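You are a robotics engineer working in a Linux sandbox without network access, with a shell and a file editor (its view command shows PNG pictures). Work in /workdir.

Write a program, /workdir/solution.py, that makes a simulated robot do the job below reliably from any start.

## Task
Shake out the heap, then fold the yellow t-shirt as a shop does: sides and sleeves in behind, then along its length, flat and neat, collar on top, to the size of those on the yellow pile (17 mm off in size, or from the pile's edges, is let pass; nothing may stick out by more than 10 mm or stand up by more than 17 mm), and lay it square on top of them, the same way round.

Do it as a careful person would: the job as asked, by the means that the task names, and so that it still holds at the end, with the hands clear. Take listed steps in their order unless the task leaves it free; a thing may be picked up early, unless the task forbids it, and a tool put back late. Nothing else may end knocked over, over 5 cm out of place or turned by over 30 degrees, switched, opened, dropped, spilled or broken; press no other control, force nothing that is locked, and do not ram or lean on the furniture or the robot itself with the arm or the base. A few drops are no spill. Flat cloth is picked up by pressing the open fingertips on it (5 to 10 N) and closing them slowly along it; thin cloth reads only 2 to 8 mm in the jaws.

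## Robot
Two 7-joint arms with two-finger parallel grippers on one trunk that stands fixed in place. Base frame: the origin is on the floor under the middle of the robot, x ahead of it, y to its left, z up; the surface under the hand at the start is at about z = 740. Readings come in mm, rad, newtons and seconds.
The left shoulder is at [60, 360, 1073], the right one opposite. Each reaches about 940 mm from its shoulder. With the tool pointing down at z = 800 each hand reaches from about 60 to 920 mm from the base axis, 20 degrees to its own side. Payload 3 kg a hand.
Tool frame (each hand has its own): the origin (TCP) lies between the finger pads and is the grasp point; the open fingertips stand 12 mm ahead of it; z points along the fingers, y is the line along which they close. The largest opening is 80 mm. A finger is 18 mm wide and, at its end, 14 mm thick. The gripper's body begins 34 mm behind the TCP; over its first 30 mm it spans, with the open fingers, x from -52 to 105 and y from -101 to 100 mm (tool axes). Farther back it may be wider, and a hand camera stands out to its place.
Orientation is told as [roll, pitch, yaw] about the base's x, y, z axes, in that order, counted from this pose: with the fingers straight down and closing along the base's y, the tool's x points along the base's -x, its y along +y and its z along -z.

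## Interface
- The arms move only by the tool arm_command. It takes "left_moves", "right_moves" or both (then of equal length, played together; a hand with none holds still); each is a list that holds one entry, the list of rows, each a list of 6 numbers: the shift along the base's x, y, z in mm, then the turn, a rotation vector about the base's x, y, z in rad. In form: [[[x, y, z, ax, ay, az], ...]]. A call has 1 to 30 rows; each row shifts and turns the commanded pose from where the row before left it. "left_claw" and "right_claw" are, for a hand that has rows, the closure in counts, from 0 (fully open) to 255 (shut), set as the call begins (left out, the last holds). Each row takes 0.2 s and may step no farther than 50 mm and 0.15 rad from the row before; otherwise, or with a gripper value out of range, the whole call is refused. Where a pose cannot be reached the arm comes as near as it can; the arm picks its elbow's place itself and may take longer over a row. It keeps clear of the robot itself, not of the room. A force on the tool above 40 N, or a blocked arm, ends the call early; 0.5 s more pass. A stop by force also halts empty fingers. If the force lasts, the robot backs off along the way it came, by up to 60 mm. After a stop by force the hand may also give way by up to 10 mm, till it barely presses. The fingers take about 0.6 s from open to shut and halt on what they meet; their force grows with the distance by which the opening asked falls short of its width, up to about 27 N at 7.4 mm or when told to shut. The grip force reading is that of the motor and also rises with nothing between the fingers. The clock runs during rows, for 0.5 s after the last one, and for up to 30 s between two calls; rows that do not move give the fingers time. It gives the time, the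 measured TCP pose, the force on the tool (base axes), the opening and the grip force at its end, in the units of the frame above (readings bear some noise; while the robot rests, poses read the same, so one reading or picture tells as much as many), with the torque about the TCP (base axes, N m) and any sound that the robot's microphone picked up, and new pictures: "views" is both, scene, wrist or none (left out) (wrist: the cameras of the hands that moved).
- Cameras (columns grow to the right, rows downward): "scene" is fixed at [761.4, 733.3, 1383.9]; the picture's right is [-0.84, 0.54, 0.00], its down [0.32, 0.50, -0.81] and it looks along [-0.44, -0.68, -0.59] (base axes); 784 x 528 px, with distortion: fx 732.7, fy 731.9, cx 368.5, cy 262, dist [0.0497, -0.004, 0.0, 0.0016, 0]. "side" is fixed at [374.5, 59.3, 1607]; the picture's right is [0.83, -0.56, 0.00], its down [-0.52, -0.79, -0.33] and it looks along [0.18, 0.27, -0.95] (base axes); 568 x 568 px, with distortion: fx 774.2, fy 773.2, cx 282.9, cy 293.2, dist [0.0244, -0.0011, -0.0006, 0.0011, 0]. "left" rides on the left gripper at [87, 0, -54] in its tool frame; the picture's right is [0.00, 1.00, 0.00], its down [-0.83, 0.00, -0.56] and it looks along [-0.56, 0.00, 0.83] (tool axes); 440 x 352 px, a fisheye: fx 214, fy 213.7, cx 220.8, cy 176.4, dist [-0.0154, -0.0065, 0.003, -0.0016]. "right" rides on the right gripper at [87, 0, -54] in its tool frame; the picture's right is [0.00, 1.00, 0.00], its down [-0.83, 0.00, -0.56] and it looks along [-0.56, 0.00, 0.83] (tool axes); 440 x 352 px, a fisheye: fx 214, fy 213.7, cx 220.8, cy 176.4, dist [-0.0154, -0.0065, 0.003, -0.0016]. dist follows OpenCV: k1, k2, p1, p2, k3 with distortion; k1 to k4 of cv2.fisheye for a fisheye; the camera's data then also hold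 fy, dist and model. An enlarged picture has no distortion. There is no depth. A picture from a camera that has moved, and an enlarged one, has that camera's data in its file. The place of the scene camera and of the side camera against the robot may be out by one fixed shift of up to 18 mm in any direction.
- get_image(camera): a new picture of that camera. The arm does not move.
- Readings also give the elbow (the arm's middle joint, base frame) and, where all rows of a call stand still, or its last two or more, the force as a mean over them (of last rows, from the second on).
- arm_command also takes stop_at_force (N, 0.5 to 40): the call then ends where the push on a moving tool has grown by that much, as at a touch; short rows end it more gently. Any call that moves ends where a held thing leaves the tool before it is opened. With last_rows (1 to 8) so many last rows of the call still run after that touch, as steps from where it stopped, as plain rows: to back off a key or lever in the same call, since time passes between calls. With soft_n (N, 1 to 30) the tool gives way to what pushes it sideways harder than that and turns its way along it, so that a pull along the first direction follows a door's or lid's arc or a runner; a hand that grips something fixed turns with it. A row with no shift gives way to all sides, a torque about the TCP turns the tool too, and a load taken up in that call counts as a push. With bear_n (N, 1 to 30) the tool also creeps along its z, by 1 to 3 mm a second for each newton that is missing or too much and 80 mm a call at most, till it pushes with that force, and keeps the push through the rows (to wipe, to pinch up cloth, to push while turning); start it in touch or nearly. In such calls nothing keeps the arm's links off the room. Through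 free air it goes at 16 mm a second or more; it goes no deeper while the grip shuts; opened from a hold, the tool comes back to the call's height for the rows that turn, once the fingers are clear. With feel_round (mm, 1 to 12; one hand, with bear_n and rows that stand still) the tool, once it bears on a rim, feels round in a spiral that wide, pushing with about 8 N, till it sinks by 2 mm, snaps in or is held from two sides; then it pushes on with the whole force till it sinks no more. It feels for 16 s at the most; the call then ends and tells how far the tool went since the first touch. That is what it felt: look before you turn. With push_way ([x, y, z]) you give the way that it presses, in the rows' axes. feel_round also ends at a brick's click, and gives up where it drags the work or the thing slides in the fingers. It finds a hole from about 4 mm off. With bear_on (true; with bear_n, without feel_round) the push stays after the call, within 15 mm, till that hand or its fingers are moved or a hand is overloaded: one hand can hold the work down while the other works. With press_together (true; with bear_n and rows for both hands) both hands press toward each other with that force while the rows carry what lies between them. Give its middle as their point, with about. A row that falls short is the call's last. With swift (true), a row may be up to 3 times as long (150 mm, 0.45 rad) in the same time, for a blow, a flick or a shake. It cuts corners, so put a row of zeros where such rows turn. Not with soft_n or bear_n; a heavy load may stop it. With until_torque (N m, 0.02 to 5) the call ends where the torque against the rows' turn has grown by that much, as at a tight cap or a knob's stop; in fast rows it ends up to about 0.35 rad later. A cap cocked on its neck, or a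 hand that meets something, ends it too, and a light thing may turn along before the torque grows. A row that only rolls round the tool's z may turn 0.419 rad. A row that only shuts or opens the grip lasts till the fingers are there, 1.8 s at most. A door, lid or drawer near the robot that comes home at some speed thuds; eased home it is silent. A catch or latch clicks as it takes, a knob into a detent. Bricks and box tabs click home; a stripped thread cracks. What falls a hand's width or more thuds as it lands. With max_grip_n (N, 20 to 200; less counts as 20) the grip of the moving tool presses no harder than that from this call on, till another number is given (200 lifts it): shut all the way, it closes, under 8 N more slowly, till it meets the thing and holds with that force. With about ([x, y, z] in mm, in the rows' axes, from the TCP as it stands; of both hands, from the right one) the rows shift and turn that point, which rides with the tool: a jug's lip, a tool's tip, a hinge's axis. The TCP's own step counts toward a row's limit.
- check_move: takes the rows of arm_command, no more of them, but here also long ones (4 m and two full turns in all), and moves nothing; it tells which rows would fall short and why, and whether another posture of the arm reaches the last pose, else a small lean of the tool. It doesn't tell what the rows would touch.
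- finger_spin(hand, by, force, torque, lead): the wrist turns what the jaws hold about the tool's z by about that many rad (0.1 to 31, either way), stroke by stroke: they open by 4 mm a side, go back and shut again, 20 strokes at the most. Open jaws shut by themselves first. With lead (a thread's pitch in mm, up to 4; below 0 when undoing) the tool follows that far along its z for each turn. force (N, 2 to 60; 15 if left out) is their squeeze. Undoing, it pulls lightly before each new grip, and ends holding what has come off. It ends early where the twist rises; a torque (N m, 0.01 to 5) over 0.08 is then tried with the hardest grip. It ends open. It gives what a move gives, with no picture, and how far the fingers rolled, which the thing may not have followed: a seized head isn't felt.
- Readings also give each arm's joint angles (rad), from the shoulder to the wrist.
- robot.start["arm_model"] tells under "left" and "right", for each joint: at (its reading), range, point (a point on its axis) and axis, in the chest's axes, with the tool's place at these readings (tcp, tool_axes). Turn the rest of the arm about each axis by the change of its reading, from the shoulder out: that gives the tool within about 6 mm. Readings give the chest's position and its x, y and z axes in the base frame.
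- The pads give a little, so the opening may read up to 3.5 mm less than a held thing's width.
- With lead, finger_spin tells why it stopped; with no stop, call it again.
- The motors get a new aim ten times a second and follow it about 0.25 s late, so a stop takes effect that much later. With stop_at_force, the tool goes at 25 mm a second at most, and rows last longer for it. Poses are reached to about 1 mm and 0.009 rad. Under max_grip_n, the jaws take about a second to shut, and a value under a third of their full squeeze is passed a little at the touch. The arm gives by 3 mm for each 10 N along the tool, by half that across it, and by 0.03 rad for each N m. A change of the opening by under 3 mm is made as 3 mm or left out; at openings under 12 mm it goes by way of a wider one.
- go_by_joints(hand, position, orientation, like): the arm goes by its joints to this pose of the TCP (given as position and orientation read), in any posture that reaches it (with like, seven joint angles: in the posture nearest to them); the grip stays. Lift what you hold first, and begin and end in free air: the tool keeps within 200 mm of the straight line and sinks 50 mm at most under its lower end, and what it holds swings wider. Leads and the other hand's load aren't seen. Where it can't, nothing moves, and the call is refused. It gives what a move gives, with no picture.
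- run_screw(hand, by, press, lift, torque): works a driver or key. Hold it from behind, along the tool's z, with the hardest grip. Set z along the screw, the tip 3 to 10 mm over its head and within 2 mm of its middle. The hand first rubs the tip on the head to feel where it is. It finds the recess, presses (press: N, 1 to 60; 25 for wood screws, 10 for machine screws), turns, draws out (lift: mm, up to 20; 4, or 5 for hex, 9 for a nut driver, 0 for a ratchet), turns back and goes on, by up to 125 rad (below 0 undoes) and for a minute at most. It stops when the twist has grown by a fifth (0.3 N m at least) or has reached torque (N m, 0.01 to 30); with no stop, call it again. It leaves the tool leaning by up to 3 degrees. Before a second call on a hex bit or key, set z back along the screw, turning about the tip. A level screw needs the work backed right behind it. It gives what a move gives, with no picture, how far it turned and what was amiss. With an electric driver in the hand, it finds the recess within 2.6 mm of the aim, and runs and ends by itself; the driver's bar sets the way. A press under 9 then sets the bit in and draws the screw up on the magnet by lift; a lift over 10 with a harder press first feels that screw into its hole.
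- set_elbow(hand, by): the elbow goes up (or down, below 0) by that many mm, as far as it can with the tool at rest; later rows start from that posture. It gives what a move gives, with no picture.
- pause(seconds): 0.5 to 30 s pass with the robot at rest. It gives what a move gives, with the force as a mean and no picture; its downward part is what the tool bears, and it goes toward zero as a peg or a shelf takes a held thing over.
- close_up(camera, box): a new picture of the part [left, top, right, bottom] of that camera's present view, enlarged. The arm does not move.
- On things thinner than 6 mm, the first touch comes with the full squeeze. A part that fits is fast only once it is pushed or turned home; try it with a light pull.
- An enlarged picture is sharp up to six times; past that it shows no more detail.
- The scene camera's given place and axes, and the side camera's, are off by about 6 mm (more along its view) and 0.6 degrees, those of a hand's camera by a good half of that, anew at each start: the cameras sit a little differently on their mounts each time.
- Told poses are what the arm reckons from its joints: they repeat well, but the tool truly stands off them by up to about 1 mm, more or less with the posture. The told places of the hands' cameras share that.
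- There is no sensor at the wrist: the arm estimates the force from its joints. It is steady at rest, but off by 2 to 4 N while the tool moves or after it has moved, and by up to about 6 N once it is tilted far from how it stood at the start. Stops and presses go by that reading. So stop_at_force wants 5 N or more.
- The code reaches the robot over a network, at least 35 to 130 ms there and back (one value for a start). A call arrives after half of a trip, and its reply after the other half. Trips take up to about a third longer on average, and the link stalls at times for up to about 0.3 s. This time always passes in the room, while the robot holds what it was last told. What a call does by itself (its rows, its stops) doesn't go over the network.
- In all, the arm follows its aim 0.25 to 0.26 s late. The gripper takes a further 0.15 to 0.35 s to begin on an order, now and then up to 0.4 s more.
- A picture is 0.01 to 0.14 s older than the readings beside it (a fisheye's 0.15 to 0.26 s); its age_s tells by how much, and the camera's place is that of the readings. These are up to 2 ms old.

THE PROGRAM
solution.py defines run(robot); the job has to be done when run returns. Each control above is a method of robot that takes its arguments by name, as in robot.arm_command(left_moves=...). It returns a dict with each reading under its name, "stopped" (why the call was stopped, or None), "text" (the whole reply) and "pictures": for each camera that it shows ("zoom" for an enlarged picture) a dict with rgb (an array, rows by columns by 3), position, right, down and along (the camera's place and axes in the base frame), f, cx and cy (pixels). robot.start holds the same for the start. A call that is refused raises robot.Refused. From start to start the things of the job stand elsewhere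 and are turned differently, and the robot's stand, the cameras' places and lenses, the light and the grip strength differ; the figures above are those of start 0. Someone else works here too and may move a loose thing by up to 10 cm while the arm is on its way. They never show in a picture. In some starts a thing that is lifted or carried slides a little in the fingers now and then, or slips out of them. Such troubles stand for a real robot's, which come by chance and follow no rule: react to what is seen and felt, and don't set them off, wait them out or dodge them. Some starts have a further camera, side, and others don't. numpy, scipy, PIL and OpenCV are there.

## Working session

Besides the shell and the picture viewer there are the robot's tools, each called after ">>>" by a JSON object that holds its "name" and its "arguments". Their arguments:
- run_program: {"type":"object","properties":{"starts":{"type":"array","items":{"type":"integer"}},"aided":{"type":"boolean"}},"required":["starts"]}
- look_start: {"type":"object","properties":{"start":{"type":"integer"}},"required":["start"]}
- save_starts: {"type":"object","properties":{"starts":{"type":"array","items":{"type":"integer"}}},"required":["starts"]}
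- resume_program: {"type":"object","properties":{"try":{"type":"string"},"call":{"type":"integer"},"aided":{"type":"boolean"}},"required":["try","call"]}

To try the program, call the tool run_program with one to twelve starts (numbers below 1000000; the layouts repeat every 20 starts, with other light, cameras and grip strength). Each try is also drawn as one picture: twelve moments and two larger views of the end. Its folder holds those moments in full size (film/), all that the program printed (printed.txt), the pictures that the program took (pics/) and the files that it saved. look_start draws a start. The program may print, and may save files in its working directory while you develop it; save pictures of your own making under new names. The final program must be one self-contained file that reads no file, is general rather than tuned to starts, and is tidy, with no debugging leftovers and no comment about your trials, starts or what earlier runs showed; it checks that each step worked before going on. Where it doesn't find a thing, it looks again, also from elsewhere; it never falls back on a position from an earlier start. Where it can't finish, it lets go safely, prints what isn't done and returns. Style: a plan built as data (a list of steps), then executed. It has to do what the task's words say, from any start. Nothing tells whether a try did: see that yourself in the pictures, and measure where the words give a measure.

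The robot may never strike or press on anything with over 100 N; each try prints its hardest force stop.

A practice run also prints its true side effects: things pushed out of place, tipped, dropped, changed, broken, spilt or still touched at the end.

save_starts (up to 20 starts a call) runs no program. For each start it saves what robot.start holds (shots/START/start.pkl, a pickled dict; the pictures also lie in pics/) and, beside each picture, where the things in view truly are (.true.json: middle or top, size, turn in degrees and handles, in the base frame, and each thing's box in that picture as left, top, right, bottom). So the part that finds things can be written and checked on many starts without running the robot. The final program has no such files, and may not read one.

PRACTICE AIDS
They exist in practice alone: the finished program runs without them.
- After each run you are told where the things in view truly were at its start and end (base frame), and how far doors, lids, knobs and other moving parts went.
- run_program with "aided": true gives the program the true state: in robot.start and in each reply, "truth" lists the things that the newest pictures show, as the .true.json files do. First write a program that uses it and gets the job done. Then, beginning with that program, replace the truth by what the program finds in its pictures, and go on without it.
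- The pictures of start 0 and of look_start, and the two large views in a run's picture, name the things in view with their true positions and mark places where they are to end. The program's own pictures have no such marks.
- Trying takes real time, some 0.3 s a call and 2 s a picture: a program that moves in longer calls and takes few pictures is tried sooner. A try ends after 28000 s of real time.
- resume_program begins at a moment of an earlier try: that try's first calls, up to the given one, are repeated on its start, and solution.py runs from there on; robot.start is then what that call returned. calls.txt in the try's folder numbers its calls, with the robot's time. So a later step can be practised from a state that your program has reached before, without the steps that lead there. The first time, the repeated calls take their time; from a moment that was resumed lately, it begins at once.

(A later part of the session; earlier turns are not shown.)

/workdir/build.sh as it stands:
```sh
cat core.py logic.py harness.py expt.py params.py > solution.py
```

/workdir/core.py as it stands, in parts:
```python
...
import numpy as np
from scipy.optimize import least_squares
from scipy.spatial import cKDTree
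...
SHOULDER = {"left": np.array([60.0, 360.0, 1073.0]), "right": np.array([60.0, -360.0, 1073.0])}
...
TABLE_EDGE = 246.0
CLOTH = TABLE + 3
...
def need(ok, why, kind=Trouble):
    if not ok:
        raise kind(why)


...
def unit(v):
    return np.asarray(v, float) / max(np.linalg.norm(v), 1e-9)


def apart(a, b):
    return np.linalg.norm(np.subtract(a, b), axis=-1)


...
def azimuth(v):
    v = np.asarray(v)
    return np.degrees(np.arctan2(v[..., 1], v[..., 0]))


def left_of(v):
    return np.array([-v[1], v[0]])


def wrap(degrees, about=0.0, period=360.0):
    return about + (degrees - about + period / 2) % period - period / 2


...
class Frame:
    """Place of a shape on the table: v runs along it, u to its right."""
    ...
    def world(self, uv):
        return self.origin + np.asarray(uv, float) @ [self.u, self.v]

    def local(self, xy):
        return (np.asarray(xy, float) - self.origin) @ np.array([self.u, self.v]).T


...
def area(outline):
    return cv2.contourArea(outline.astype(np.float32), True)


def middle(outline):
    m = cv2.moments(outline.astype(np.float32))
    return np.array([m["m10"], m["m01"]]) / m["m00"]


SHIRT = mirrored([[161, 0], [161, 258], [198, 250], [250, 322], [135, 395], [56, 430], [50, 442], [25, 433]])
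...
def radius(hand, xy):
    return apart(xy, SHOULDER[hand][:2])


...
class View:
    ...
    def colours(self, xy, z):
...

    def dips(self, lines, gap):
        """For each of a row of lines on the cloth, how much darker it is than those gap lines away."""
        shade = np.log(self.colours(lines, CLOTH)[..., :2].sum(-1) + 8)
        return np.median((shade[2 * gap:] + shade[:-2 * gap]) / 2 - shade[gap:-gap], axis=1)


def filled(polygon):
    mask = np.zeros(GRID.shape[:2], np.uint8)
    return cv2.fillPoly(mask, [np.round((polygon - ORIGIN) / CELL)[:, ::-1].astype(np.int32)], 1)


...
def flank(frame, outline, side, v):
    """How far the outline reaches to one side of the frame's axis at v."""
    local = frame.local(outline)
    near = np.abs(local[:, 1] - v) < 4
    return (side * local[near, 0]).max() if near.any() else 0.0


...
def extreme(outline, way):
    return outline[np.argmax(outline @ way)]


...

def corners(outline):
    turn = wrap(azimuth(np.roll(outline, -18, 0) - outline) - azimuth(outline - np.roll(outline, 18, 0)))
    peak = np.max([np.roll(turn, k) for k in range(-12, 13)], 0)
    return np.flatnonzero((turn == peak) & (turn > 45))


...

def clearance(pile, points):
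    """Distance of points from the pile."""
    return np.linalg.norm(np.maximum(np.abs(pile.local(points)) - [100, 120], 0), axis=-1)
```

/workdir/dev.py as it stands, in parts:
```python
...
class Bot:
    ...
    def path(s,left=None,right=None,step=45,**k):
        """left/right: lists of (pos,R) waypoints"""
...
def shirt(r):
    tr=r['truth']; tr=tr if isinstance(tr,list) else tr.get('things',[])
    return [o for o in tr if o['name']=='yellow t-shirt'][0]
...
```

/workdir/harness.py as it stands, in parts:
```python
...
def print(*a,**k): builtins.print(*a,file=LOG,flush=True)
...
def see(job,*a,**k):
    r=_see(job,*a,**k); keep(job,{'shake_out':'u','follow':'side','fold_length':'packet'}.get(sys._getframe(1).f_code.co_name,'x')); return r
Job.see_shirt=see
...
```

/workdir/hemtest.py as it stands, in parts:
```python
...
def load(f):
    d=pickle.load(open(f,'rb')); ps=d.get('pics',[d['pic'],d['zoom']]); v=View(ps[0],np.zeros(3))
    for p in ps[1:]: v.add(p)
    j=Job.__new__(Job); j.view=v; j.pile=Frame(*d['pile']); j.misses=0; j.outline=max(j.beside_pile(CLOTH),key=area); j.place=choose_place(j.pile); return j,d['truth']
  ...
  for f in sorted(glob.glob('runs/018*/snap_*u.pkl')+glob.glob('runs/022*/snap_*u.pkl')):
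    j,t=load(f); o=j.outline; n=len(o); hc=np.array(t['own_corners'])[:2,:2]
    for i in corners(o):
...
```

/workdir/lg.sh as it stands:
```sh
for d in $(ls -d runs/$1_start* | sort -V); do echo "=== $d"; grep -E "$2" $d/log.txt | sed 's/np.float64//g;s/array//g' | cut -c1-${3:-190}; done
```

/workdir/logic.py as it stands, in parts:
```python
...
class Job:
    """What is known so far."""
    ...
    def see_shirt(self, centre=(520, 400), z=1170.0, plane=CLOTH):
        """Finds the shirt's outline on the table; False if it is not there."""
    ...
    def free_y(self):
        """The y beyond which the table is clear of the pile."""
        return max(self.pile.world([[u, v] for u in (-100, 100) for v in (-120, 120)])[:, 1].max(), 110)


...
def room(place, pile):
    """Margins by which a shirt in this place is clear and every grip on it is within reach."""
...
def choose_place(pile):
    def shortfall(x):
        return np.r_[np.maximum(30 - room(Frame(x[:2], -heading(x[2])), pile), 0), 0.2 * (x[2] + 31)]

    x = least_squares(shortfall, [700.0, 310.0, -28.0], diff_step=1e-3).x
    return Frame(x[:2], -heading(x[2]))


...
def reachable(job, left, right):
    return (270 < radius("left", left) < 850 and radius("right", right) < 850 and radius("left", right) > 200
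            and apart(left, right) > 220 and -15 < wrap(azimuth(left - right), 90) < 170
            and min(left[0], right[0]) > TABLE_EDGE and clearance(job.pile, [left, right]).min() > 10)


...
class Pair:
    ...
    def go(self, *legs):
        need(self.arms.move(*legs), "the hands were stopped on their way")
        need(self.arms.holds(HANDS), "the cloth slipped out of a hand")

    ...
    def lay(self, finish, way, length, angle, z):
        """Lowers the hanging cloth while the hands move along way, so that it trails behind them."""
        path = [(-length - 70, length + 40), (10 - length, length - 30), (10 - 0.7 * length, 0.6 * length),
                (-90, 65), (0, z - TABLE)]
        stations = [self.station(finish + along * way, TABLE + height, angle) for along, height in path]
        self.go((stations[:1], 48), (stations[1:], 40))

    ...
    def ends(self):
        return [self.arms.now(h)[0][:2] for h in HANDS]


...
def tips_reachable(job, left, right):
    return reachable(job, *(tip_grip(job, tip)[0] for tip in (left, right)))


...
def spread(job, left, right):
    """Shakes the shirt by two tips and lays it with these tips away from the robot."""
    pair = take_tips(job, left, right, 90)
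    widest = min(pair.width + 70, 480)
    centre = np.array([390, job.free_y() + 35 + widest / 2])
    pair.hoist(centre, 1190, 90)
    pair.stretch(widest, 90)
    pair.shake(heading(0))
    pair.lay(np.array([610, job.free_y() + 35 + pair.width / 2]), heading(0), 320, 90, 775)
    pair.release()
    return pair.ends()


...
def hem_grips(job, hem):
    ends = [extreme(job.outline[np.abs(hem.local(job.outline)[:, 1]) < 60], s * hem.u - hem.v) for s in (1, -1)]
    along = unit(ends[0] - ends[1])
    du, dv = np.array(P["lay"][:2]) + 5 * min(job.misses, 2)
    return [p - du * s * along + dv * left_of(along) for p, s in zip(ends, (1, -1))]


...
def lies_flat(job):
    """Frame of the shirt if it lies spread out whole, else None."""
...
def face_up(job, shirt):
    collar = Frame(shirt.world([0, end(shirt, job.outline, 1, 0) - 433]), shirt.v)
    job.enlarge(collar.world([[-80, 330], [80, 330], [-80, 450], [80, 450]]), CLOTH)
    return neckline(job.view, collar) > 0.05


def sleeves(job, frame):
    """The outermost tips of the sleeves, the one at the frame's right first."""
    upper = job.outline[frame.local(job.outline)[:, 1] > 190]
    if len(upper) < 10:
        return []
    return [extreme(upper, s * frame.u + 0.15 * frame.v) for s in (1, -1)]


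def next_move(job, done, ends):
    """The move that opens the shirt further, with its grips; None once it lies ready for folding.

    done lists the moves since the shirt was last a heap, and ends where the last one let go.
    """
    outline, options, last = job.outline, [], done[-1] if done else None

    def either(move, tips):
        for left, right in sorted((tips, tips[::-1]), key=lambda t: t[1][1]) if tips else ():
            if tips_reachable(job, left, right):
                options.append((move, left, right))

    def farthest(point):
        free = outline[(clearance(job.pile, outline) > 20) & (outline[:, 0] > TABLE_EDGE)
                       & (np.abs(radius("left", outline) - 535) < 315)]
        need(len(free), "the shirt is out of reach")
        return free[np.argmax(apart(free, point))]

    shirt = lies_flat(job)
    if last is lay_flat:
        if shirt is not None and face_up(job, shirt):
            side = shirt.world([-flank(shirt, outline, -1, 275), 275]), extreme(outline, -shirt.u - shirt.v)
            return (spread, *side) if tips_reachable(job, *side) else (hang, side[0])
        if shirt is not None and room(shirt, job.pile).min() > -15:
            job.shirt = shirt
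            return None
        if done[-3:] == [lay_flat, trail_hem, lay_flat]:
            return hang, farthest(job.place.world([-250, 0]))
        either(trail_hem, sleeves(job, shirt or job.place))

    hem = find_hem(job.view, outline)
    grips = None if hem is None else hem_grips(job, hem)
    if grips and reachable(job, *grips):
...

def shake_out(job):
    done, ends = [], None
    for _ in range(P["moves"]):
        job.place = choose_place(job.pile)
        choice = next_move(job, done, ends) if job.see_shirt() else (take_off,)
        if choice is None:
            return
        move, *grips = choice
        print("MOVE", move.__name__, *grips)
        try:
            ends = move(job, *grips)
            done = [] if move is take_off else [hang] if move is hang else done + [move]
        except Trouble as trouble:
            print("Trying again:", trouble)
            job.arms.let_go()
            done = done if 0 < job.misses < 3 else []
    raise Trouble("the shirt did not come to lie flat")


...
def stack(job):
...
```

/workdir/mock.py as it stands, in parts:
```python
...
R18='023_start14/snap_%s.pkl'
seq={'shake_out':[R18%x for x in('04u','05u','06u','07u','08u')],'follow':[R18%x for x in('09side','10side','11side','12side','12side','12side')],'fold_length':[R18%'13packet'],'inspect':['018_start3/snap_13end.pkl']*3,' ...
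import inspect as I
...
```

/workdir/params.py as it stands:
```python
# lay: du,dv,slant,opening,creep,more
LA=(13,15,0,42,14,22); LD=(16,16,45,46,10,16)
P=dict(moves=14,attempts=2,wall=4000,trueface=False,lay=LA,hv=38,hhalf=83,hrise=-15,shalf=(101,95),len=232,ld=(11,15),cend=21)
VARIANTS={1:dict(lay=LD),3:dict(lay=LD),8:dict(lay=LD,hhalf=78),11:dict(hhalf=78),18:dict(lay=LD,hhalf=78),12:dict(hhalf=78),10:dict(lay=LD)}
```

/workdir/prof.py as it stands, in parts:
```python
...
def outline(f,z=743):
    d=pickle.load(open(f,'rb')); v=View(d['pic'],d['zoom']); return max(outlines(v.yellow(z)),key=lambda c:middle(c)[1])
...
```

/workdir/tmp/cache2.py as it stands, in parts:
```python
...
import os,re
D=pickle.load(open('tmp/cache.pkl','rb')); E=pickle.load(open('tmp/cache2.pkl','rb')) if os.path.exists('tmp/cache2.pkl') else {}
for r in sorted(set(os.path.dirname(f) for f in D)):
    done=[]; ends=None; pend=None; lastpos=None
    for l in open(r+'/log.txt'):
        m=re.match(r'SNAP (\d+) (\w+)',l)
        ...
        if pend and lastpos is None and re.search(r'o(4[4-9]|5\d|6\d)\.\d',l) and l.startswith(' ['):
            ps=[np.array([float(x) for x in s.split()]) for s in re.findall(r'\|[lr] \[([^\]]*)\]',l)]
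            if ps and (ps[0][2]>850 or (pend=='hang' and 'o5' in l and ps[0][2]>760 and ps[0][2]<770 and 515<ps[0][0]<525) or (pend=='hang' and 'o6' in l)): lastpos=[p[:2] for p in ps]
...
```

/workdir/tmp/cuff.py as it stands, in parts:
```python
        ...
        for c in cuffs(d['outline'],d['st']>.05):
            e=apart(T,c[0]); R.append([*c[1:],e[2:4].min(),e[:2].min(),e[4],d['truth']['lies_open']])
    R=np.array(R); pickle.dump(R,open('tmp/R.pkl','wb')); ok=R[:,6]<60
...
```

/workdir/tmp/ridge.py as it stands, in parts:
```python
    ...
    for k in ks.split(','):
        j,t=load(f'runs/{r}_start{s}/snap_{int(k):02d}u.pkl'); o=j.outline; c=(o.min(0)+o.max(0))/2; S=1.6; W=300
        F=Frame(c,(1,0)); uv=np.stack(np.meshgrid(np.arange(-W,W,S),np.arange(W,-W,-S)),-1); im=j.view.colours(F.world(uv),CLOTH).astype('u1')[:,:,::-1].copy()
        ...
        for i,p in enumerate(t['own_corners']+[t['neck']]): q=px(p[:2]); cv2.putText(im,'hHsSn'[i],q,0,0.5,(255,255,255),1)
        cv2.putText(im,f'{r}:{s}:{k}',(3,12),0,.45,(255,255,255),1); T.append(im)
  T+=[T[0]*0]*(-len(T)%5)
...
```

View /workdir/tmp/m.png

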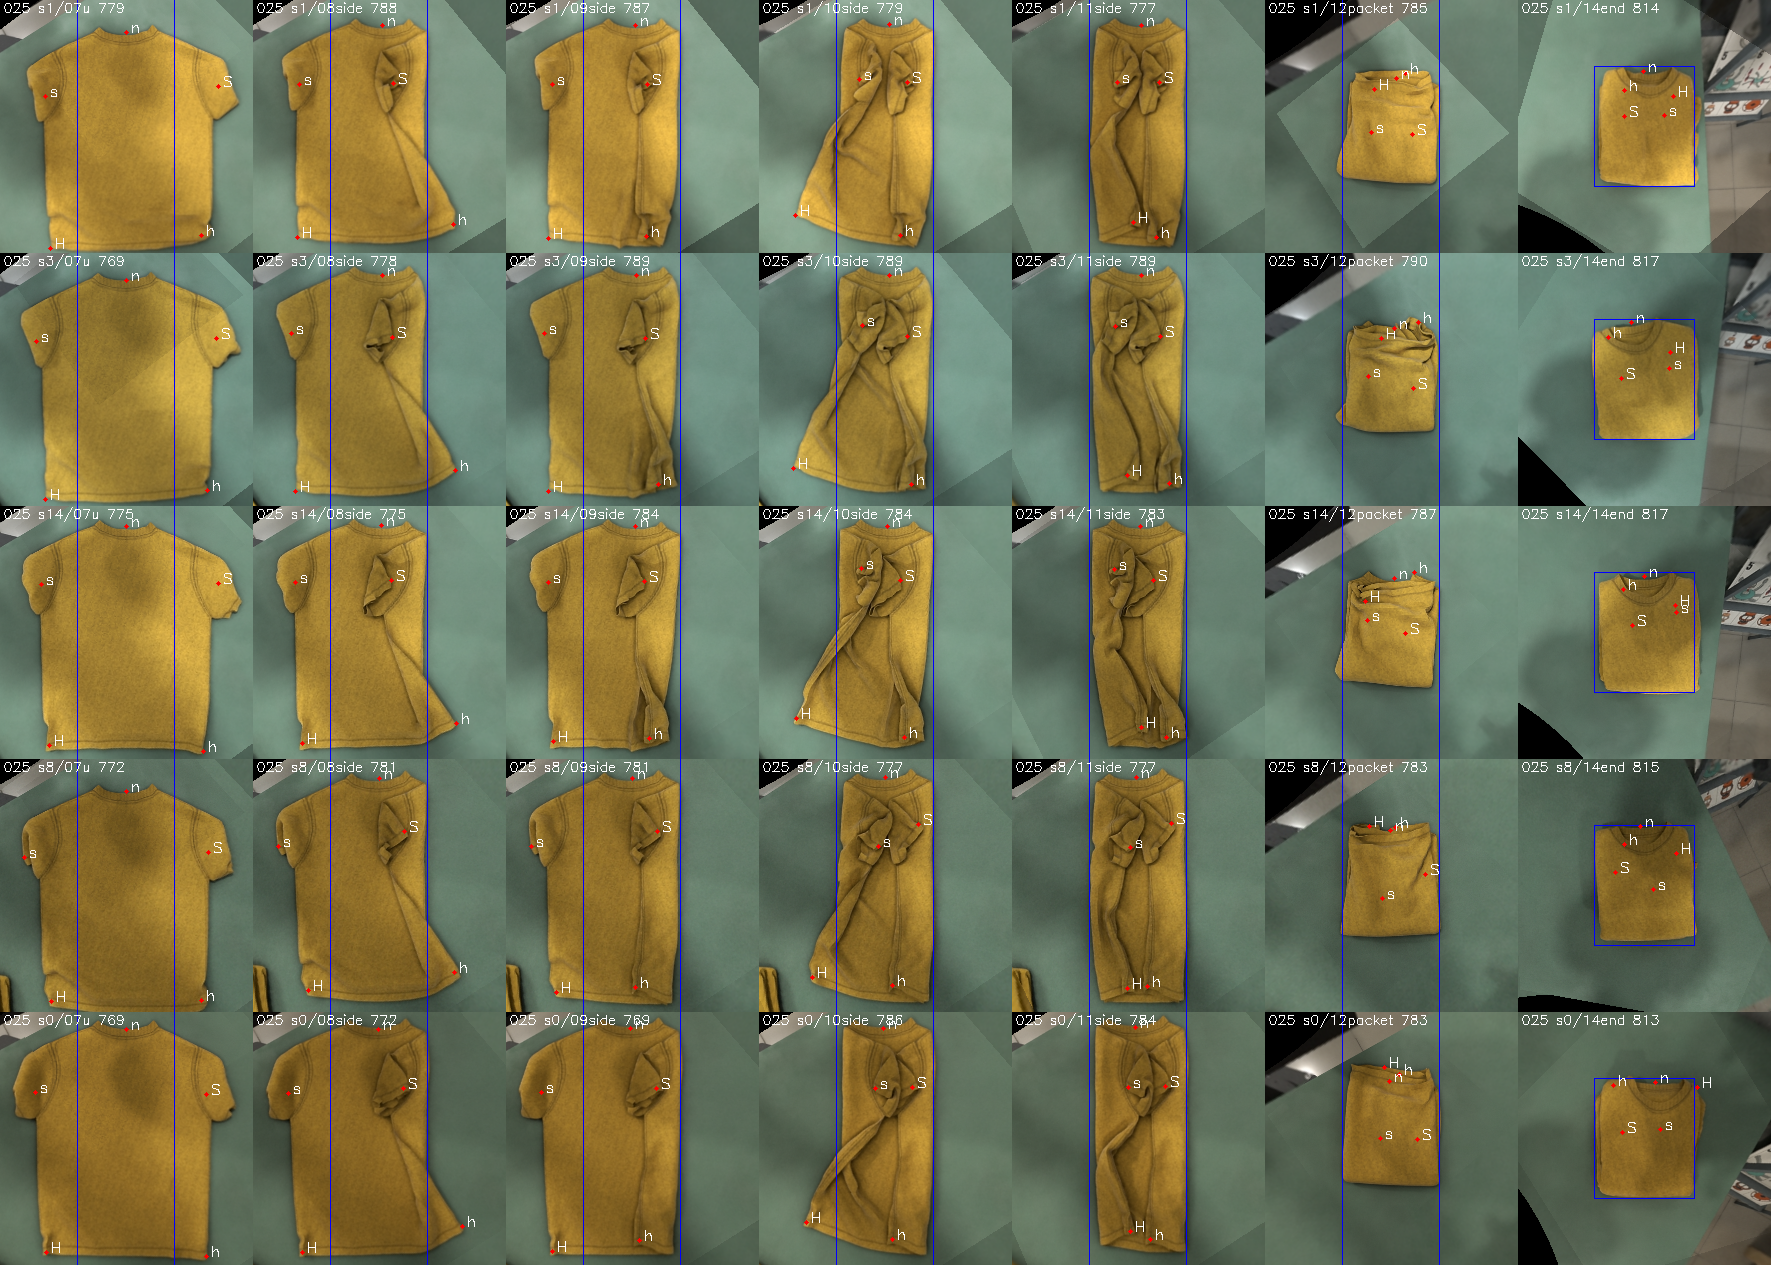

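```bash
cd /workdir && cp logic.py old/logic_025.py && cp core.py old/core_025.py && python3 - <<'E'
s=open('core.py').read()
def rep(a,b):
    global s
    assert s.count(a)==1,(s.count(a),a)
    s=s.replace(a,b)
rep('from scipy.optimize','from scipy.ndimage import median_filter, uniform_filter1d\nfrom scipy.optimize')
i=s.index('    def dips'); j=s.index('def filled')
s=s[:i]+'''    def shade(self, xy):
        return np.log(self.colours(xy, CLOTH)[..., :2].sum(-1) + 8)


'''+s[j:]
i=s.index('def corners'); j=s.index('def clearance')
s=s[:i]+'''def turning(outline, span):
    """By how much the outline turns at each point, between chords of so many points."""
    return wrap(azimuth(np.roll(outline, -span, 0) - outline) - azimuth(outline - np.roll(outline, span, 0)))


def corners(outline):
    turn = turning(outline, 18)
    peak = np.max([np.roll(turn, k) for k in range(-12, 13)], 0)
    return np.flatnonzero((turn == peak) & (turn > 45))


def between(outline, i, j):
    """Indices of the outline's points from i on to j."""
    return (i + np.arange((j - i) % len(outline))) % len(outline)


def stitched(view, outline):
    """Where a dark line of stitches runs along the outline."""
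    along = np.roll(outline, -5, 0) - np.roll(outline, 5, 0)
    inward = along[:, ::-1] * [-1, 1] / np.maximum(apart(along, 0), 1)[:, None]
    shade = view.shade(outline + np.arange(3, 36)[:, None, None] * inward)
    dips = uniform_filter1d(np.minimum(shade[10:], shade[:-10]) - shade[5:-5], 9, axis=1, mode="wrap")
    return median_filter(dips.max(0), 15, mode="wrap") > 0.045


def find_hem(outline, sewn):
    """Frame at the middle of the longest stitched edge, v into the shirt, and whether it lies free and flat."""
    found = [(0, None, False)]
    for i, j in itertools.permutations(corners(outline), 2):
        edge, width = between(outline, i, j), apart(outline[i], outline[j])
        frame = Frame((outline[i] + outline[j]) / 2, left_of(outline[j] - outline[i]))
        bow = np.abs(frame.local(outline[edge])[:, 1]).max()
        if 190 < width < 350 and len(edge) < 0.68 * width and bow < 45 and sewn[edge].mean() > 0.55:
            sides = frame.local(outline[np.array([i - 40, i - 75, j + 40, j + 75]) % len(outline)])
            skew = np.abs(np.abs(sides[:, 0]) - width / 2) / np.maximum(sides[:, 1], 1)
            depth = frame.local(outline)[:, 1].max()
            print("hem?", frame.origin, int(azimuth(frame.v)), int(width), int(bow), skew, round(sewn[edge].mean(), 2), int(depth))
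            if skew.max() < 1.1 and depth > 290:
                found.append((sewn[edge].sum(), frame, bow < 28 and width > 240))
    return max(found, key=lambda f: f[0])[1:]


def find_cuffs(outline, sewn):
    """The outer corners of the cuffs that lie flat."""
    polygon = cv2.approxPolyDP(outline.astype(np.float32), 6, True)[:, 0]
    nodes = np.sort(cKDTree(outline).query(polygon)[1])
    turn, cuffs = turning(outline[nodes], 1), []
    for k in range(len(nodes)):
        edge = between(outline, nodes[k - 1], nodes[k])
        blunt, sharp = sorted((k - 1, k), key=lambda n: turn[n])
        if 32 < len(edge) < 54 and sewn[edge[5:-5]].mean() > 0.8 and abs(turn[blunt]) > 38 and 62 < turn[sharp] < 120:
            cuffs.append(outline[nodes[sharp]])
    return cuffs


def neckline(view, shirt):
    """How clearly the deep neckline of the shirt's front shows."""
    u = np.linspace(-32, 32, 33)
    shade = view.shade(shirt.world([np.stack([u, v + u ** 2 / 75], -1) for v in np.arange(358, 402, 0.5)]))
    return np.median((shade[16:] + shade[:-16]) / 2 - shade[8:-8], axis=1).max()


'''+s[j:]
open('core.py','w').write(s)
E
cat > tmp/det.py <<'E'
import sys; sys.path.insert(0,'.')
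from hemtest import *
import hemtest
E=pickle.load(open('tmp/cache2.pkl','rb')); P_=print
log=[]; hemtest.print=lambda *a:log.append(a)
n=dict(c=0,cok=0,h=0,hok=0)
for f,d in E.items():
    T=np.array(d['truth']['own_corners']+[d['truth']['neck']])[:,:2]; o=d['outline']; sewn=d['st']>.045; name=f[5:-5].replace('_start',':').replace('/snap_',':'); log.clear()
    for c in find_cuffs(o,sewn):
        e=apart(T,c); n['c']+=1; n['cok']+=e[2:4].min()<50
        if e[2:4].min()>=50: P_('cuff',name,e.round(),d['truth']['lies_open'],d['done'][-1:])
    F,clean=find_hem(o,sewn); onrim=[apart(o,p).min()<25 for p in T[:2]]; w=apart(T[0],T[1])
    if F is not None:
        l=F.local(T); good=np.abs(l[:2,1]).max()<60; n['h']+=1; n['hok']+=good
        if not good or (clean and w<240) or (not clean and w>280): P_('hem',name,'clean',clean,'good',good,'w',round(w),l[:2].ravel().round(),d['truth']['lies_open'],d['done'][-1:],[x[3:] for x in log])
    elif all(onrim) and w>250: P_('missed hem',name,round(w),d['truth']['lies_open'],d['done'][-1:],[x[3:] for x in log])
P_(n)
E
python3 tmp/det.py | sed 's/np.float64//g;s/array//g' | cut -c1-200
```

```text
cuff 018:10:02 [ 51.  94. 135. 111. 207.] 0.2 []
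hem 018:10:04 clean False good False w 145 [ 82.   1. -48.  68.] 0.42 ['spread'] [(196, 7, ([0.1, 0.9, 0.7, 0.7]), (0.77), 403)]
hem 018:10:06 clean False good False w 22 [ 54. 283.  58. 304.] 0.63 ['spread'] [(232, 25, ([0.1, 0.1, 1. , 1. ]), (0.63), 378)]
hem 018:2:06 clean True good True w 232 [ 124.   -6. -107.  -28.] 0.54 ['spread'] [(265, 22, ([0.7, 0.7, 0.7, 0.6]), (0.78), 388)]
missed hem 018:2:10 299 0.49 ['turn_sleeves'] [(287, 26, ([0. , 0.2, 1. , 2.2]), (1.0), 258)]
missed hem 018:2:11 299 0.49 [] [(285, 25, ([0. , 0.2, 1. , 2.2]), (1.0), 258)]
cuff 018:2:12 [ 57. 172.  76. 360. 265.] 0.35 ['hang']
cuff 018:2:13 [127. 207. 104. 350. 271.] 0.67 ['spread']
cuff 018:4:02 [138.  96.  83. 208. 140.] 0.24 []
cuff 018:4:05 [432. 260.  95. 401. 159.] 0.75 ['trail_hem']
hem 018:4:06 clean False good False w 276 [-187.  333.   70.  434.] 0.9 ['lay_flat'] [(275, 4, ([0.2, 0.2, 0.1, 0.1]), (0.57), 423), (300, 30, ([0.2, 0.2, 1. , 0.9]), (0.57), 421)]
cuff 018:5:04 [ 18.  85. 388. 329. 423.] 0.47 ['spread']
hem 018:6:06 clean True good False w 101 [131. 204.  89. 296.] 0.68 ['spread'] [(208, 7, ([0.4, 0.5, 1.8, 1.5]), (0.6), 403), (302, 27, ([0.6, 0.6, 1. , 1. ]), (0.73), 382)]
cuff 018:6:07 [434. 252.  98. 415. 240.] 0.88 ['trail_hem']
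cuff 018:9:03 [280. 231.  81. 235. 213.] 0.38 ['hang']
cuff 018:9:05 [242. 355.  93.  99. 262.] 0.68 ['spread']
hem 018:9:05 clean True good True w 224 [-121.   11.  103.   17.] 0.68 ['spread'] [(267, 8, ([0. , 0. , 0. , 0.1]), (0.99), 430)]
hem 022:0:05 clean False good False w 262 [-139.  218.   36.   23.] 0.56 ['spread'] [(201, 31, ([0.3, 0.3, 0. , 0. ]), (0.7), 461)]
missed hem 022:14:07 313 0.93 ['lay_flat'] []
cuff 022:15:06 [119.   6. 256.  71. 140.] 0.26 ['hang']
cuff 022:15:06 [ 76. 171. 370. 157. 216.] 0.26 ['hang']
cuff 022:15:07 [  2. 227. 433. 352. 444.] 0.71 ['spread']
missed hem 022:15:09 298 0.91 ['lay_flat'] []
cuff 022:16:03 [ 50.  93. 134. 108. 204.] 0.2 []
cuff 022:17:03 [ 55.  88. 129. 117. 206.] 0.2 []
cuff 022:17:05 [191.  11. 293. 135. 350.] 0.5 ['spread']
hem 022:17:09 clean True good True w 232 [ 124.   -2. -107.   12.] 0.65 ['spread'] [(285, 8, ([0.2, 0.3, 0.1, 0. ]), (0.92), 413)]
missed hem 022:4:07 316 0.89 ['lay_flat'] []
missed hem 022:4:09 312 0.89 ['lay_flat'] []
cuff 022:7:03 [ 52.  88. 128. 114. 203.] 0.2 []
missed hem 023:11:07 318 0.63 ['trail_hem'] [(313, 4, ([0., 0., 0., 0.]), (1.0), 286)]
missed hem 023:11:08 296 0.94 ['lay_flat'] []
hem 023:12:13 clean False good False w 298 [ 144.   65. -146.   -2.] 0.58 ['trail_hem'] [(322, 41, ([0.6, 0.6, 0.4, 0.3]), (0.99), 436)]
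cuff 023:13:04 [199.  15.  68. 420. 222.] 0.38 ['hang']
missed hem 023:14:06 288 0.75 ['lay_flat'] []
cuff 023:17:03 [ 55.  88. 129. 117. 206.] 0.2 []
cuff 023:19:07 [161. 113. 105. 415. 275.] 0.57 ['spread']
missed hem 023:4:09 303 0.92 ['lay_flat'] []
cuff 023:7:03 [ 53.  90. 130. 114. 205.] 0.2 []
hem 023:7:06 clean True good True w 237 [-130.   37.  104.    5.] 0.75 ['lay_flat'] [(277, 8, ([0., 0., 0., 0.]), (0.96), 387)]
hem 023:9:05 clean True good True w 239 [ 114.    7. -125.    2.] 0.52 ['spread'] [(302, 10, ([0. , 0. , 0.4, 0.5]), (1.0), 363)]
hem 025:0:18 clean True good True w 170 [-85.   2.  85. -11.] 0.62 ['spread'] [(316, 18, ([0. , 0. , 0.3, 0.4]), (0.93), 408)]
cuff 025:10:03 [ 54.  88. 128. 117. 205.] 0.2 []
cuff 025:10:06 [351. 332. 320.  68. 163.] 0.39 ['hang']
hem 025:10:07 clean True good True w 128 [-41.  16.  84.  -8.] 0.52 ['spread'] [(278, 11, ([0.1, 0.3, 0.1, 0.3]), (0.92), 385)]
hem 025:10:08 clean True good False w 162 [ 63. -17. -77.  64.] 0.64 ['lay_flat'] [(260, 21, ([0.4, 0.1, 0.1, 0.2]), (0.96), 358)]
hem 025:10:09 clean True good True w 202 [114.   5. -88.  11.] 0.57 ['trail_hem'] [(257, 3, ([0.1, 0.1, 0.2, 0.2]), (0.98), 367)]
hem 025:10:13 clean True good True w 184 [ 91. -12. -91.  14.] 0.62 ['spread'] [(289, 21, ([0.4, 0.5, 0. , 0. ]), (1.0), 386)]
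cuff 025:18:05 [ 30. 283. 268. 280.  64.] 0.37 ['spread']
missed hem 025:18:05 253 0.37 ['spread'] [(265, 31, ([0.3, 0.5, 0.1, 0.6]), (0.61), 288)]
cuff 025:18:07 [213. 100. 346.  93. 266.] 0.62 ['spread']
cuff 025:4:05 [101. 216.  96. 348. 251.] 0.53 ['spread']
cuff 025:7:03 [ 54.  90. 130. 115. 206.] 0.2 []
missed hem 025:7:19 262 0.28 ['hang'] [(286, 14, ([1.6, 0.8, 1.2, 1.4]), (0.89), 189), (284, 14, ([1.6, 0.8, 1.2, 1.4]), (0.89), 189)]
hem 025:7:22 clean False good True w 310 [ 169.   -3. -136.   50.] 0.58 ['trail_hem'] [(341, 39, ([0.3, 0.2, 0.6, 0.7]), (0.88), 428)]
{'c': 84, 'cok': np.int64(58), 'h': 160, 'hok': np.int64(153)}
```

```bash
cd /workdir && python3 - <<'E'
s=open('core.py').read()
def rep(a,b):
    global s
    assert s.count(a)==1,(s.count(a),a)
    s=s.replace(a,b)
rep("depth > 290","depth > 270")
rep('''def wrap(''','''def off_segment(point, a, b):
    return apart(point, a + unit(b - a) * np.clip((point - a) @ unit(b - a), 0, apart(a, b)))


def wrap(''')
open('core.py','w').write(s)
s=open('logic.py').read()
rep('''    return (270 < radius("left", left) < 850 and radius("right", right) < 850 and radius("left", right) > 200
            and apart''','''    return (270 < radius("left", left) < 850 and radius("right", right) < 850 and radius("left", right) > 200
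            and off_segment(right, SHOULDER["left"][:2], left) > 60
            and apart''')
rep("pair.lay(np.array([610,","pair.lay(np.array([650,")
rep("centre = np.array([390, job.free_y()","centre = np.array([410, job.free_y()")
i=s.index('def sleeves('); j=s.index('def shake_out')
s=s[:i]+'''def sleeves(job, frame):
    """The outermost tips of the sleeves, the one at the frame's right first."""
    upper = job.outline[frame.local(job.outline)[:, 1] > 190]
    return [extreme(upper, s * frame.u + 0.35 * frame.v) for s in (1, -1)] if len(upper) else []


def in_reach(job, points):
    """Which of these points the left hand can take alone."""
    points = np.reshape(points, (-1, 2))
    return points[(clearance(job.pile, points) > 20) & (points[:, 0] > TABLE_EDGE)
                  & (np.abs(radius("left", points) - 555) < 295)]


def farthest(job, point):
    free = in_reach(job, job.outline)
    need(len(free), "the shirt is out of reach")
    return free[np.argmax(apart(free, point))]


def by_tips(job, move, tips):
    """The move with two tips, in whichever order the hands can take them."""
    for left, right in sorted((tips, tips[::-1]), key=lambda t: t[1][1]) if len(tips) == 2 else ():
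        if tips_reachable(job, left, right):
            yield move, left, right


def good_moves(job, shirt, done, ends):
    """Moves that open the shirt further, with their grips, the best first.

    done lists the moves since the shirt last hung from one hand, and ends where the last one let go.
    """
    outline, last = job.outline, done[-1] if done else None
    sewn = stitched(job.view, outline)
    hem, free = find_hem(outline, sewn)
    corners_of_hem = hem_grips(job, hem) if free else None
    known = [sleeves(job, frame) for frame in (shirt, hem) if frame is not None]
    if last is lay_flat:
        known = [sleeves(job, shirt or job.place)]
    elif last not in (None, hang):
        known.append(find_cuffs(outline, sewn))

    if len(done) < 8 and done[-3:] != [lay_flat, trail_hem, lay_flat]:
        if free and last is not lay_flat and reachable(job, *corners_of_hem):
            yield lay_flat, *corners_of_hem
        for tips in known:
            yield from by_tips(job, trail_hem, tips)
        if free and reachable(job, *corners_of_hem[::-1]):
            yield lay_flat, *corners_of_hem[::-1]

    tips = [tip for group in known[::-1] for tip in in_reach(job, group)]
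    if last is hang:
        first = farthest(job, farthest(job, ends[0]))
        tips.append(farthest(job, first))
        if apart(first, tips[-1]) > 300:
            yield from by_tips(job, spread, [first, tips[-1]])
    elif last is not None:
        way = unit(ends[0] - ends[1])
        held = [extreme(outline[apart(outline, p) < apart(outline, p).min() + 55], s * way)
                for p, s in zip(ends, (1, -1))]
        loose = [tip for tip in tips if min(apart(held, tip)) > 100] or list(in_reach(job, outline[corners(outline)]))
        loose.sort(key=lambda p: -abs((p - held[0]) @ left_of(way)) - 0.3 * max(apart(held, p)))
        if loose and hem is None and area(outline) > 0.5 * area(SHIRT) and len(done) < 5:
            for kept in sorted(held, key=lambda p: -apart(p, loose[0])):
                yield from by_tips(job, trail_hem if apart(kept, loose[0]) > 400 else spread, [kept, loose[0]])
        tips += loose
    yield hang, tips[0] if tips else farthest(job, middle(outline))


def next_move(job, done, ends):
    """The next move with its grips; None once the shirt lies face down in its place."""
    if not job.see_shirt():
        return (take_off,)
    shirt = lies_flat(job)
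    if shirt is not None and done[-1:] == [lay_flat]:
        if face_up(job, shirt):
            side = shirt.world([-flank(shirt, job.outline, -1, 275), 275]), extreme(job.outline, -shirt.u - shirt.v)
            return (spread, *side) if tips_reachable(job, *side) else (hang, sleeves(job, shirt)[0])
        if room(shirt, job.pile).min() > -15:
            job.shirt = shirt
            return None
    return next(good_moves(job, shirt, done, ends))


'''+s[j:]
rep("choice = next_move(job, done, ends) if job.see_shirt() else (take_off,)","choice = next_move(job, done, ends)")
rep("done = [] if move is take_off else [hang] if move is hang else done + [move]","done = [] if move is take_off else [hang] if move is hang else done + [move]")
open('logic.py','w').write(s)
s=open('harness.py').read()
rep("'shake_out':'u'","'next_move':'u'")
open('harness.py','w').write(s)
s=open('mock.py').read()
rep("'shake_out':[","'next_move':[")
open('mock.py','w').write(s)
E
cat > tmp/pol.py <<'E'
import sys,os,re; sys.path.insert(0,'.')
import hemtest as H
from hemtest import *
E=pickle.load(open('tmp/cache2.pkl','rb')); P_=print; H.print=lambda *a:0
FL=pickle.load(open('tmp/fl.pkl','rb')) if os.path.exists('tmp/fl.pkl') else {}
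def lab(T,g): return ','.join(''.join('hHsSn'[i] for i in np.argsort(apart(T,p)) if apart(T,p)[i]<60) or '?' for p in g)
for f,d in E.items():
    T=np.array(d['truth']['own_corners']+[d['truth']['neck']])[:,:2]; name=f[5:-5].replace('_start',':').replace('/snap_',':')
    j=Job.__new__(Job); j.view=None; j.pile=Frame(*d['pile']); j.misses=0; j.outline=d['outline']; j.place=choose_place(j.pile)
    H.stitched=lambda v,o:d['st']>.045
    if f not in FL: s=lies_flat(j); FL[f]=s and (s.origin,s.v)
    shirt=FL[f] and Frame(*FL[f]); done=[getattr(H,m,spread) for m in d['done']]
    if shirt is not None and d['done'][-1:]==['lay_flat']: continue
    mv,*g=next(good_moves(j,shirt,done,d['ends']))
    L=open(os.path.dirname(f)+'/log.txt').read(); k=int(re.search(r'snap_(\d+)',f)[1]); m=re.search(rf'SNAP {k} u.*?\nMOVE ([^\n]*)',L,re.S)
    if not m: continue
    og=[np.array([float(x) for x in s.split()]) for s in re.findall(r'\[([^\]]*)\]',m[1])]
    old=m[1].split()[0][:5]+'['+lab(T,og)+']'; new=mv.__name__[:5]+'['+lab(T,g)+']'
    if old!=new or 'all' in sys.argv: P_(name,d['truth']['lies_open'],'after',d['done'][-1:],old,'->',new,*np.round(g))
pickle.dump(FL,open('tmp/fl.pkl','wb'))
E
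python3 tmp/pol.py
```

```text
018:10:06 0.63 after ['spread'] sprea[S,s] -> trail[s,?] [314. 257.] [640. 200.]
018:2:06 0.54 after ['spread'] sprea[s,S] -> trail[?,S] [650. 457.] [549. 211.]
018:2:09 0.93 after [] turn_[s,S] -> lay_f[H,h] [742. 410.] [611. 171.]
018:2:10 0.49 after ['turn_sleeves'] trail[S,s] -> hang[H] [572. 408.]
018:2:13 0.67 after ['spread'] trail[S,s] -> sprea[S,?] [662. 622.] [421. 312.]
018:4:06 0.9 after ['lay_flat'] sprea[n,?] -> trail[S,?] [521. 626.] [301. 266.]
018:4:07 0.58 after ['spread'] sprea[?,h] -> lay_f[h,H] [385. 233.] [582. 123.]
018:4:09 0.83 after ['lay_flat'] lay_f[h,H] -> trail[?,s] [487. 600.] [313. 298.]
018:4:10 0.9 after ['lay_flat'] sprea[n,?] -> hang[S] [535. 640.]
018:4:11 0.58 after ['spread'] sprea[?,h] -> hang[S] [442. 516.]
018:4:12 0.85 after ['spread'] lay_f[h,H] -> hang[?] [640. 529.]
018:4:13 0.87 after ['lay_flat'] lay_f[h,H] -> hang[?] [494. 626.]
018:5:04 0.47 after ['spread'] hang[S] -> trail[S,h] [388. 418.] [600. 172.]
018:6:06 0.68 after ['spread'] trail[S,s] -> lay_f[S,?] [640. 602.] [371. 393.]
018:9:04 0.54 after ['spread'] sprea[n,H] -> lay_f[H,h] [410. 318.] [604. 163.]
018:9:05 0.68 after ['spread'] lay_f[H,h] -> lay_f[h,H] [385. 251.] [618. 201.]
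018:9:07 0.55 after ['turn_sleeves'] trail[S,s] -> trail[s,?] [694. 158.] [444.  70.]
018:9:08 0.55 after [] hang[S] -> trail[s,?] [693. 158.] [443.  70.]
018:9:09 0.55 after [] hang[S] -> trail[s,?] [693. 158.] [443.  69.]
018:9:10 0.55 after [] hang[S] -> trail[s,?] [693. 158.] [442.  69.]
018:9:11 0.55 after [] hang[S] -> trail[s,?] [693. 159.] [444.  68.]
018:9:12 0.55 after [] hang[S] -> trail[s,?] [693. 158.] [443.  69.]
022:0:05 0.56 after ['spread'] trail[S,s] -> hang[s] [438. 196.]
022:15:05 0.44 after ['spread'] hang[s] -> hang[?] [638. 345.]
022:15:07 0.71 after ['spread'] trail[s,S] -> trail[n,h] [379. 525.] [605. 146.]
022:16:07 0.63 after ['spread'] trail[S,s] -> hang[s] [320. 300.]
022:17:05 0.5 after ['spread'] trail[n,H] -> hang[S] [404. 399.]
022:17:07 0.4 after ['trail_hem'] hang[Hh] -> hang[s] [592. 418.]
022:17:09 0.65 after ['spread'] trail[?,S] -> hang[S] [330. 186.]
022:17:10 0.44 after ['trail_hem'] hang[?] -> hang[S] [307. 239.]
022:19:05 0.53 after ['spread'] trail[?,H] -> hang[?] [648. 354.]
022:19:08 0.31 after [] sprea[?,h] -> hang[?] [530. 630.]
022:19:09 0.5 after ['spread'] trail[s,h] -> hang[?] [656. 344.]
022:19:10 0.5 after [] trail[s,h] -> hang[?] [656. 344.]
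022:7:05 0.47 after ['spread'] hang[H] -> lay_f[H,h] [380. 278.] [620. 159.]
022:7:07 0.82 after ['spread'] trail[S,?] -> trail[?,S] [644. 154.] [284. 198.]
022:7:08 0.82 after [] trail[S,?] -> trail[?,S] [644. 155.] [284. 198.]
022:7:09 0.82 after [] trail[S,?] -> trail[?,S] [644. 155.] [284. 198.]
022:7:10 0.8 after [] trail[S,?] -> trail[?,S] [646. 158.] [286. 194.]
022:9:05 0.51 after ['spread'] sprea[?,H] -> lay_f[H,h] [427. 290.] [629. 147.]
023:0:05 0.65 after ['spread'] lay_f[h,H] -> trail[S,s] [630. 668.] [640. 213.]
023:1:05 0.68 after ['spread'] sprea[?,s] -> trail[n,H] [375. 488.] [616. 116.]
023:1:06 0.71 after ['spread'] lay_f[h,H] -> trail[S,s] [611. 582.] [599. 181.]
023:11:05 0.71 after ['spread'] lay_f[h,H] -> trail[S,s] [656. 584.] [620. 121.]
023:12:05 0.68 after ['spread'] lay_f[h,H] -> trail[S,s] [619. 650.] [634. 178.]
023:12:13 0.58 after ['trail_hem'] trail[S,s] -> hang[n] [630. 542.]
023:14:05 0.7 after ['spread'] lay_f[h,H] -> trail[S,s] [625. 651.] [616. 174.]
023:19:07 0.57 after ['spread'] trail[S,s] -> trail[S,?] [611. 592.] [477. 194.]
023:4:06 0.61 after ['spread'] lay_f[h,H] -> trail[S,s] [652. 565.] [600. 140.]
023:7:09 0.68 after [] hang[h] -> trail[s,?] [546. 518.] [288. 324.]
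023:7:10 0.29 after ['hang'] lay_f[h,s] -> sprea[?,n] [516. 648.] [432. 234.]
023:7:11 0.61 after ['lay_flat'] trail[?,?] -> trail[S,n] [471. 530.] [406. 221.]
025:0:18 0.62 after ['spread'] sprea[n,?] -> lay_f[?,H] [365. 333.] [615. 195.]
025:0:19 0.58 after ['spread'] trail[s,h] -> hang[n] [640. 613.]
025:0:21 0.72 after ['trail_hem'] hang[H] -> lay_f[H,h] [742. 411.] [591. 177.]
025:0:25 0.71 after ['spread'] trail[s,S] -> lay_f[H,h] [333. 549.] [343. 262.]
025:10:05 0.43 after ['spread'] hang[?] -> hang[S] [402. 425.]
025:10:09 0.57 after ['trail_hem'] sprea[H,s] -> trail[S,s] [470. 593.] [303. 303.]
025:10:10 0.82 after ['spread'] hang[S] -> hang[s] [616. 202.]
025:10:11 0.78 after [] hang[?] -> hang[s] [578. 194.]
025:10:15 0.49 after ['trail_hem'] hang[?] -> hang[h] [607. 348.]
025:10:19 0.55 after ['spread'] sprea[?,s] -> hang[?] [452. 328.]
025:10:20 0.73 after ['spread'] sprea[H,S] -> trail[?,s] [319. 302.] [614. 160.]
025:10:21 0.73 after [] hang[s] -> trail[?,s] [319. 302.] [614. 161.]
025:18:07 0.62 after ['spread'] trail[S,s] -> sprea[?,s] [433. 508.] [565. 150.]
025:4:05 0.53 after ['spread'] trail[S,s] -> sprea[S,?] [630. 588.] [446. 266.]
025:7:07 0.66 after ['spread'] trail[S,s] -> trail[S,H] [631. 609.] [488. 190.]
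025:7:21 0.87 after ['trail_hem'] trail[h,?] -> trail[S,s] [480. 609.] [334. 139.]
025:7:22 0.58 after ['trail_hem'] trail[S,s] -> trail[?,n] [404. 464.] [402. 192.]
```

```bash
cd /workdir && cat > tmp/show.py <<'E'
import sys; sys.path.insert(0,'.'); sys.path.insert(0,'tmp')
import hemtest as H
from hemtest import *
H.print=lambda *a:0
T=[]
for a in sys.argv[1:]:
    r,s,ks=a.split(':')
    for k in ks.split(','):
        j,t=load(f'runs/{r}_start{s}/snap_{int(k):02d}u.pkl'); o=j.outline; c=(o.min(0)+o.max(0))/2; S=1.9; W=295
        F=Frame(c,(1,0)); uv=np.stack(np.meshgrid(np.arange(-W,W,S),np.arange(W,-W,-S)),-1); im=j.view.colours(F.world(uv),CLOTH).astype('u1')[:,:,::-1].copy()
        px=lambda q:((F.local(q)*[1,-1]+W)/S).astype(int)
        v=stitched(j.view,o)
        for p in o[v]: cv2.circle(im,px(p),1,(255,0,0),-1)
        for p in o[corners(o)]: cv2.circle(im,px(p),3,(0,255,0),1)
        for p in find_cuffs(o,v): cv2.circle(im,px(p),7,(0,0,255),1)
        h,free=find_hem(o,v)
        if h: cv2.line(im,px(h.origin),px(h.world([0,80])),(0,0,255) if free else (255,0,255),2)
        for i,p in enumerate(t['own_corners']+[t['neck']]): q=px(p[:2]); cv2.putText(im,'hHsSn'[i],q,0,0.5,(255,255,255),1)
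        cv2.putText(im,f'{r}:{s}:{k}',(3,12),0,.45,(255,255,255),1); T.append(im)
T+=[T[0]*0]*(-len(T)%6)
cv2.imwrite('tmp/m.png',np.vstack([np.hstack(T[i:i+6]) for i in range(0,len(T),6)]))
E
python3 tmp/show.py 018:10:6 018:2:6,13 018:6:6 018:5:4 022:0:5 022:15:5,7 022:16:7 022:17:9 022:19:5,9 023:1:5 023:19:7 025:18:7 025:4:5 025:7:7,22
```

```text
(no output)
```

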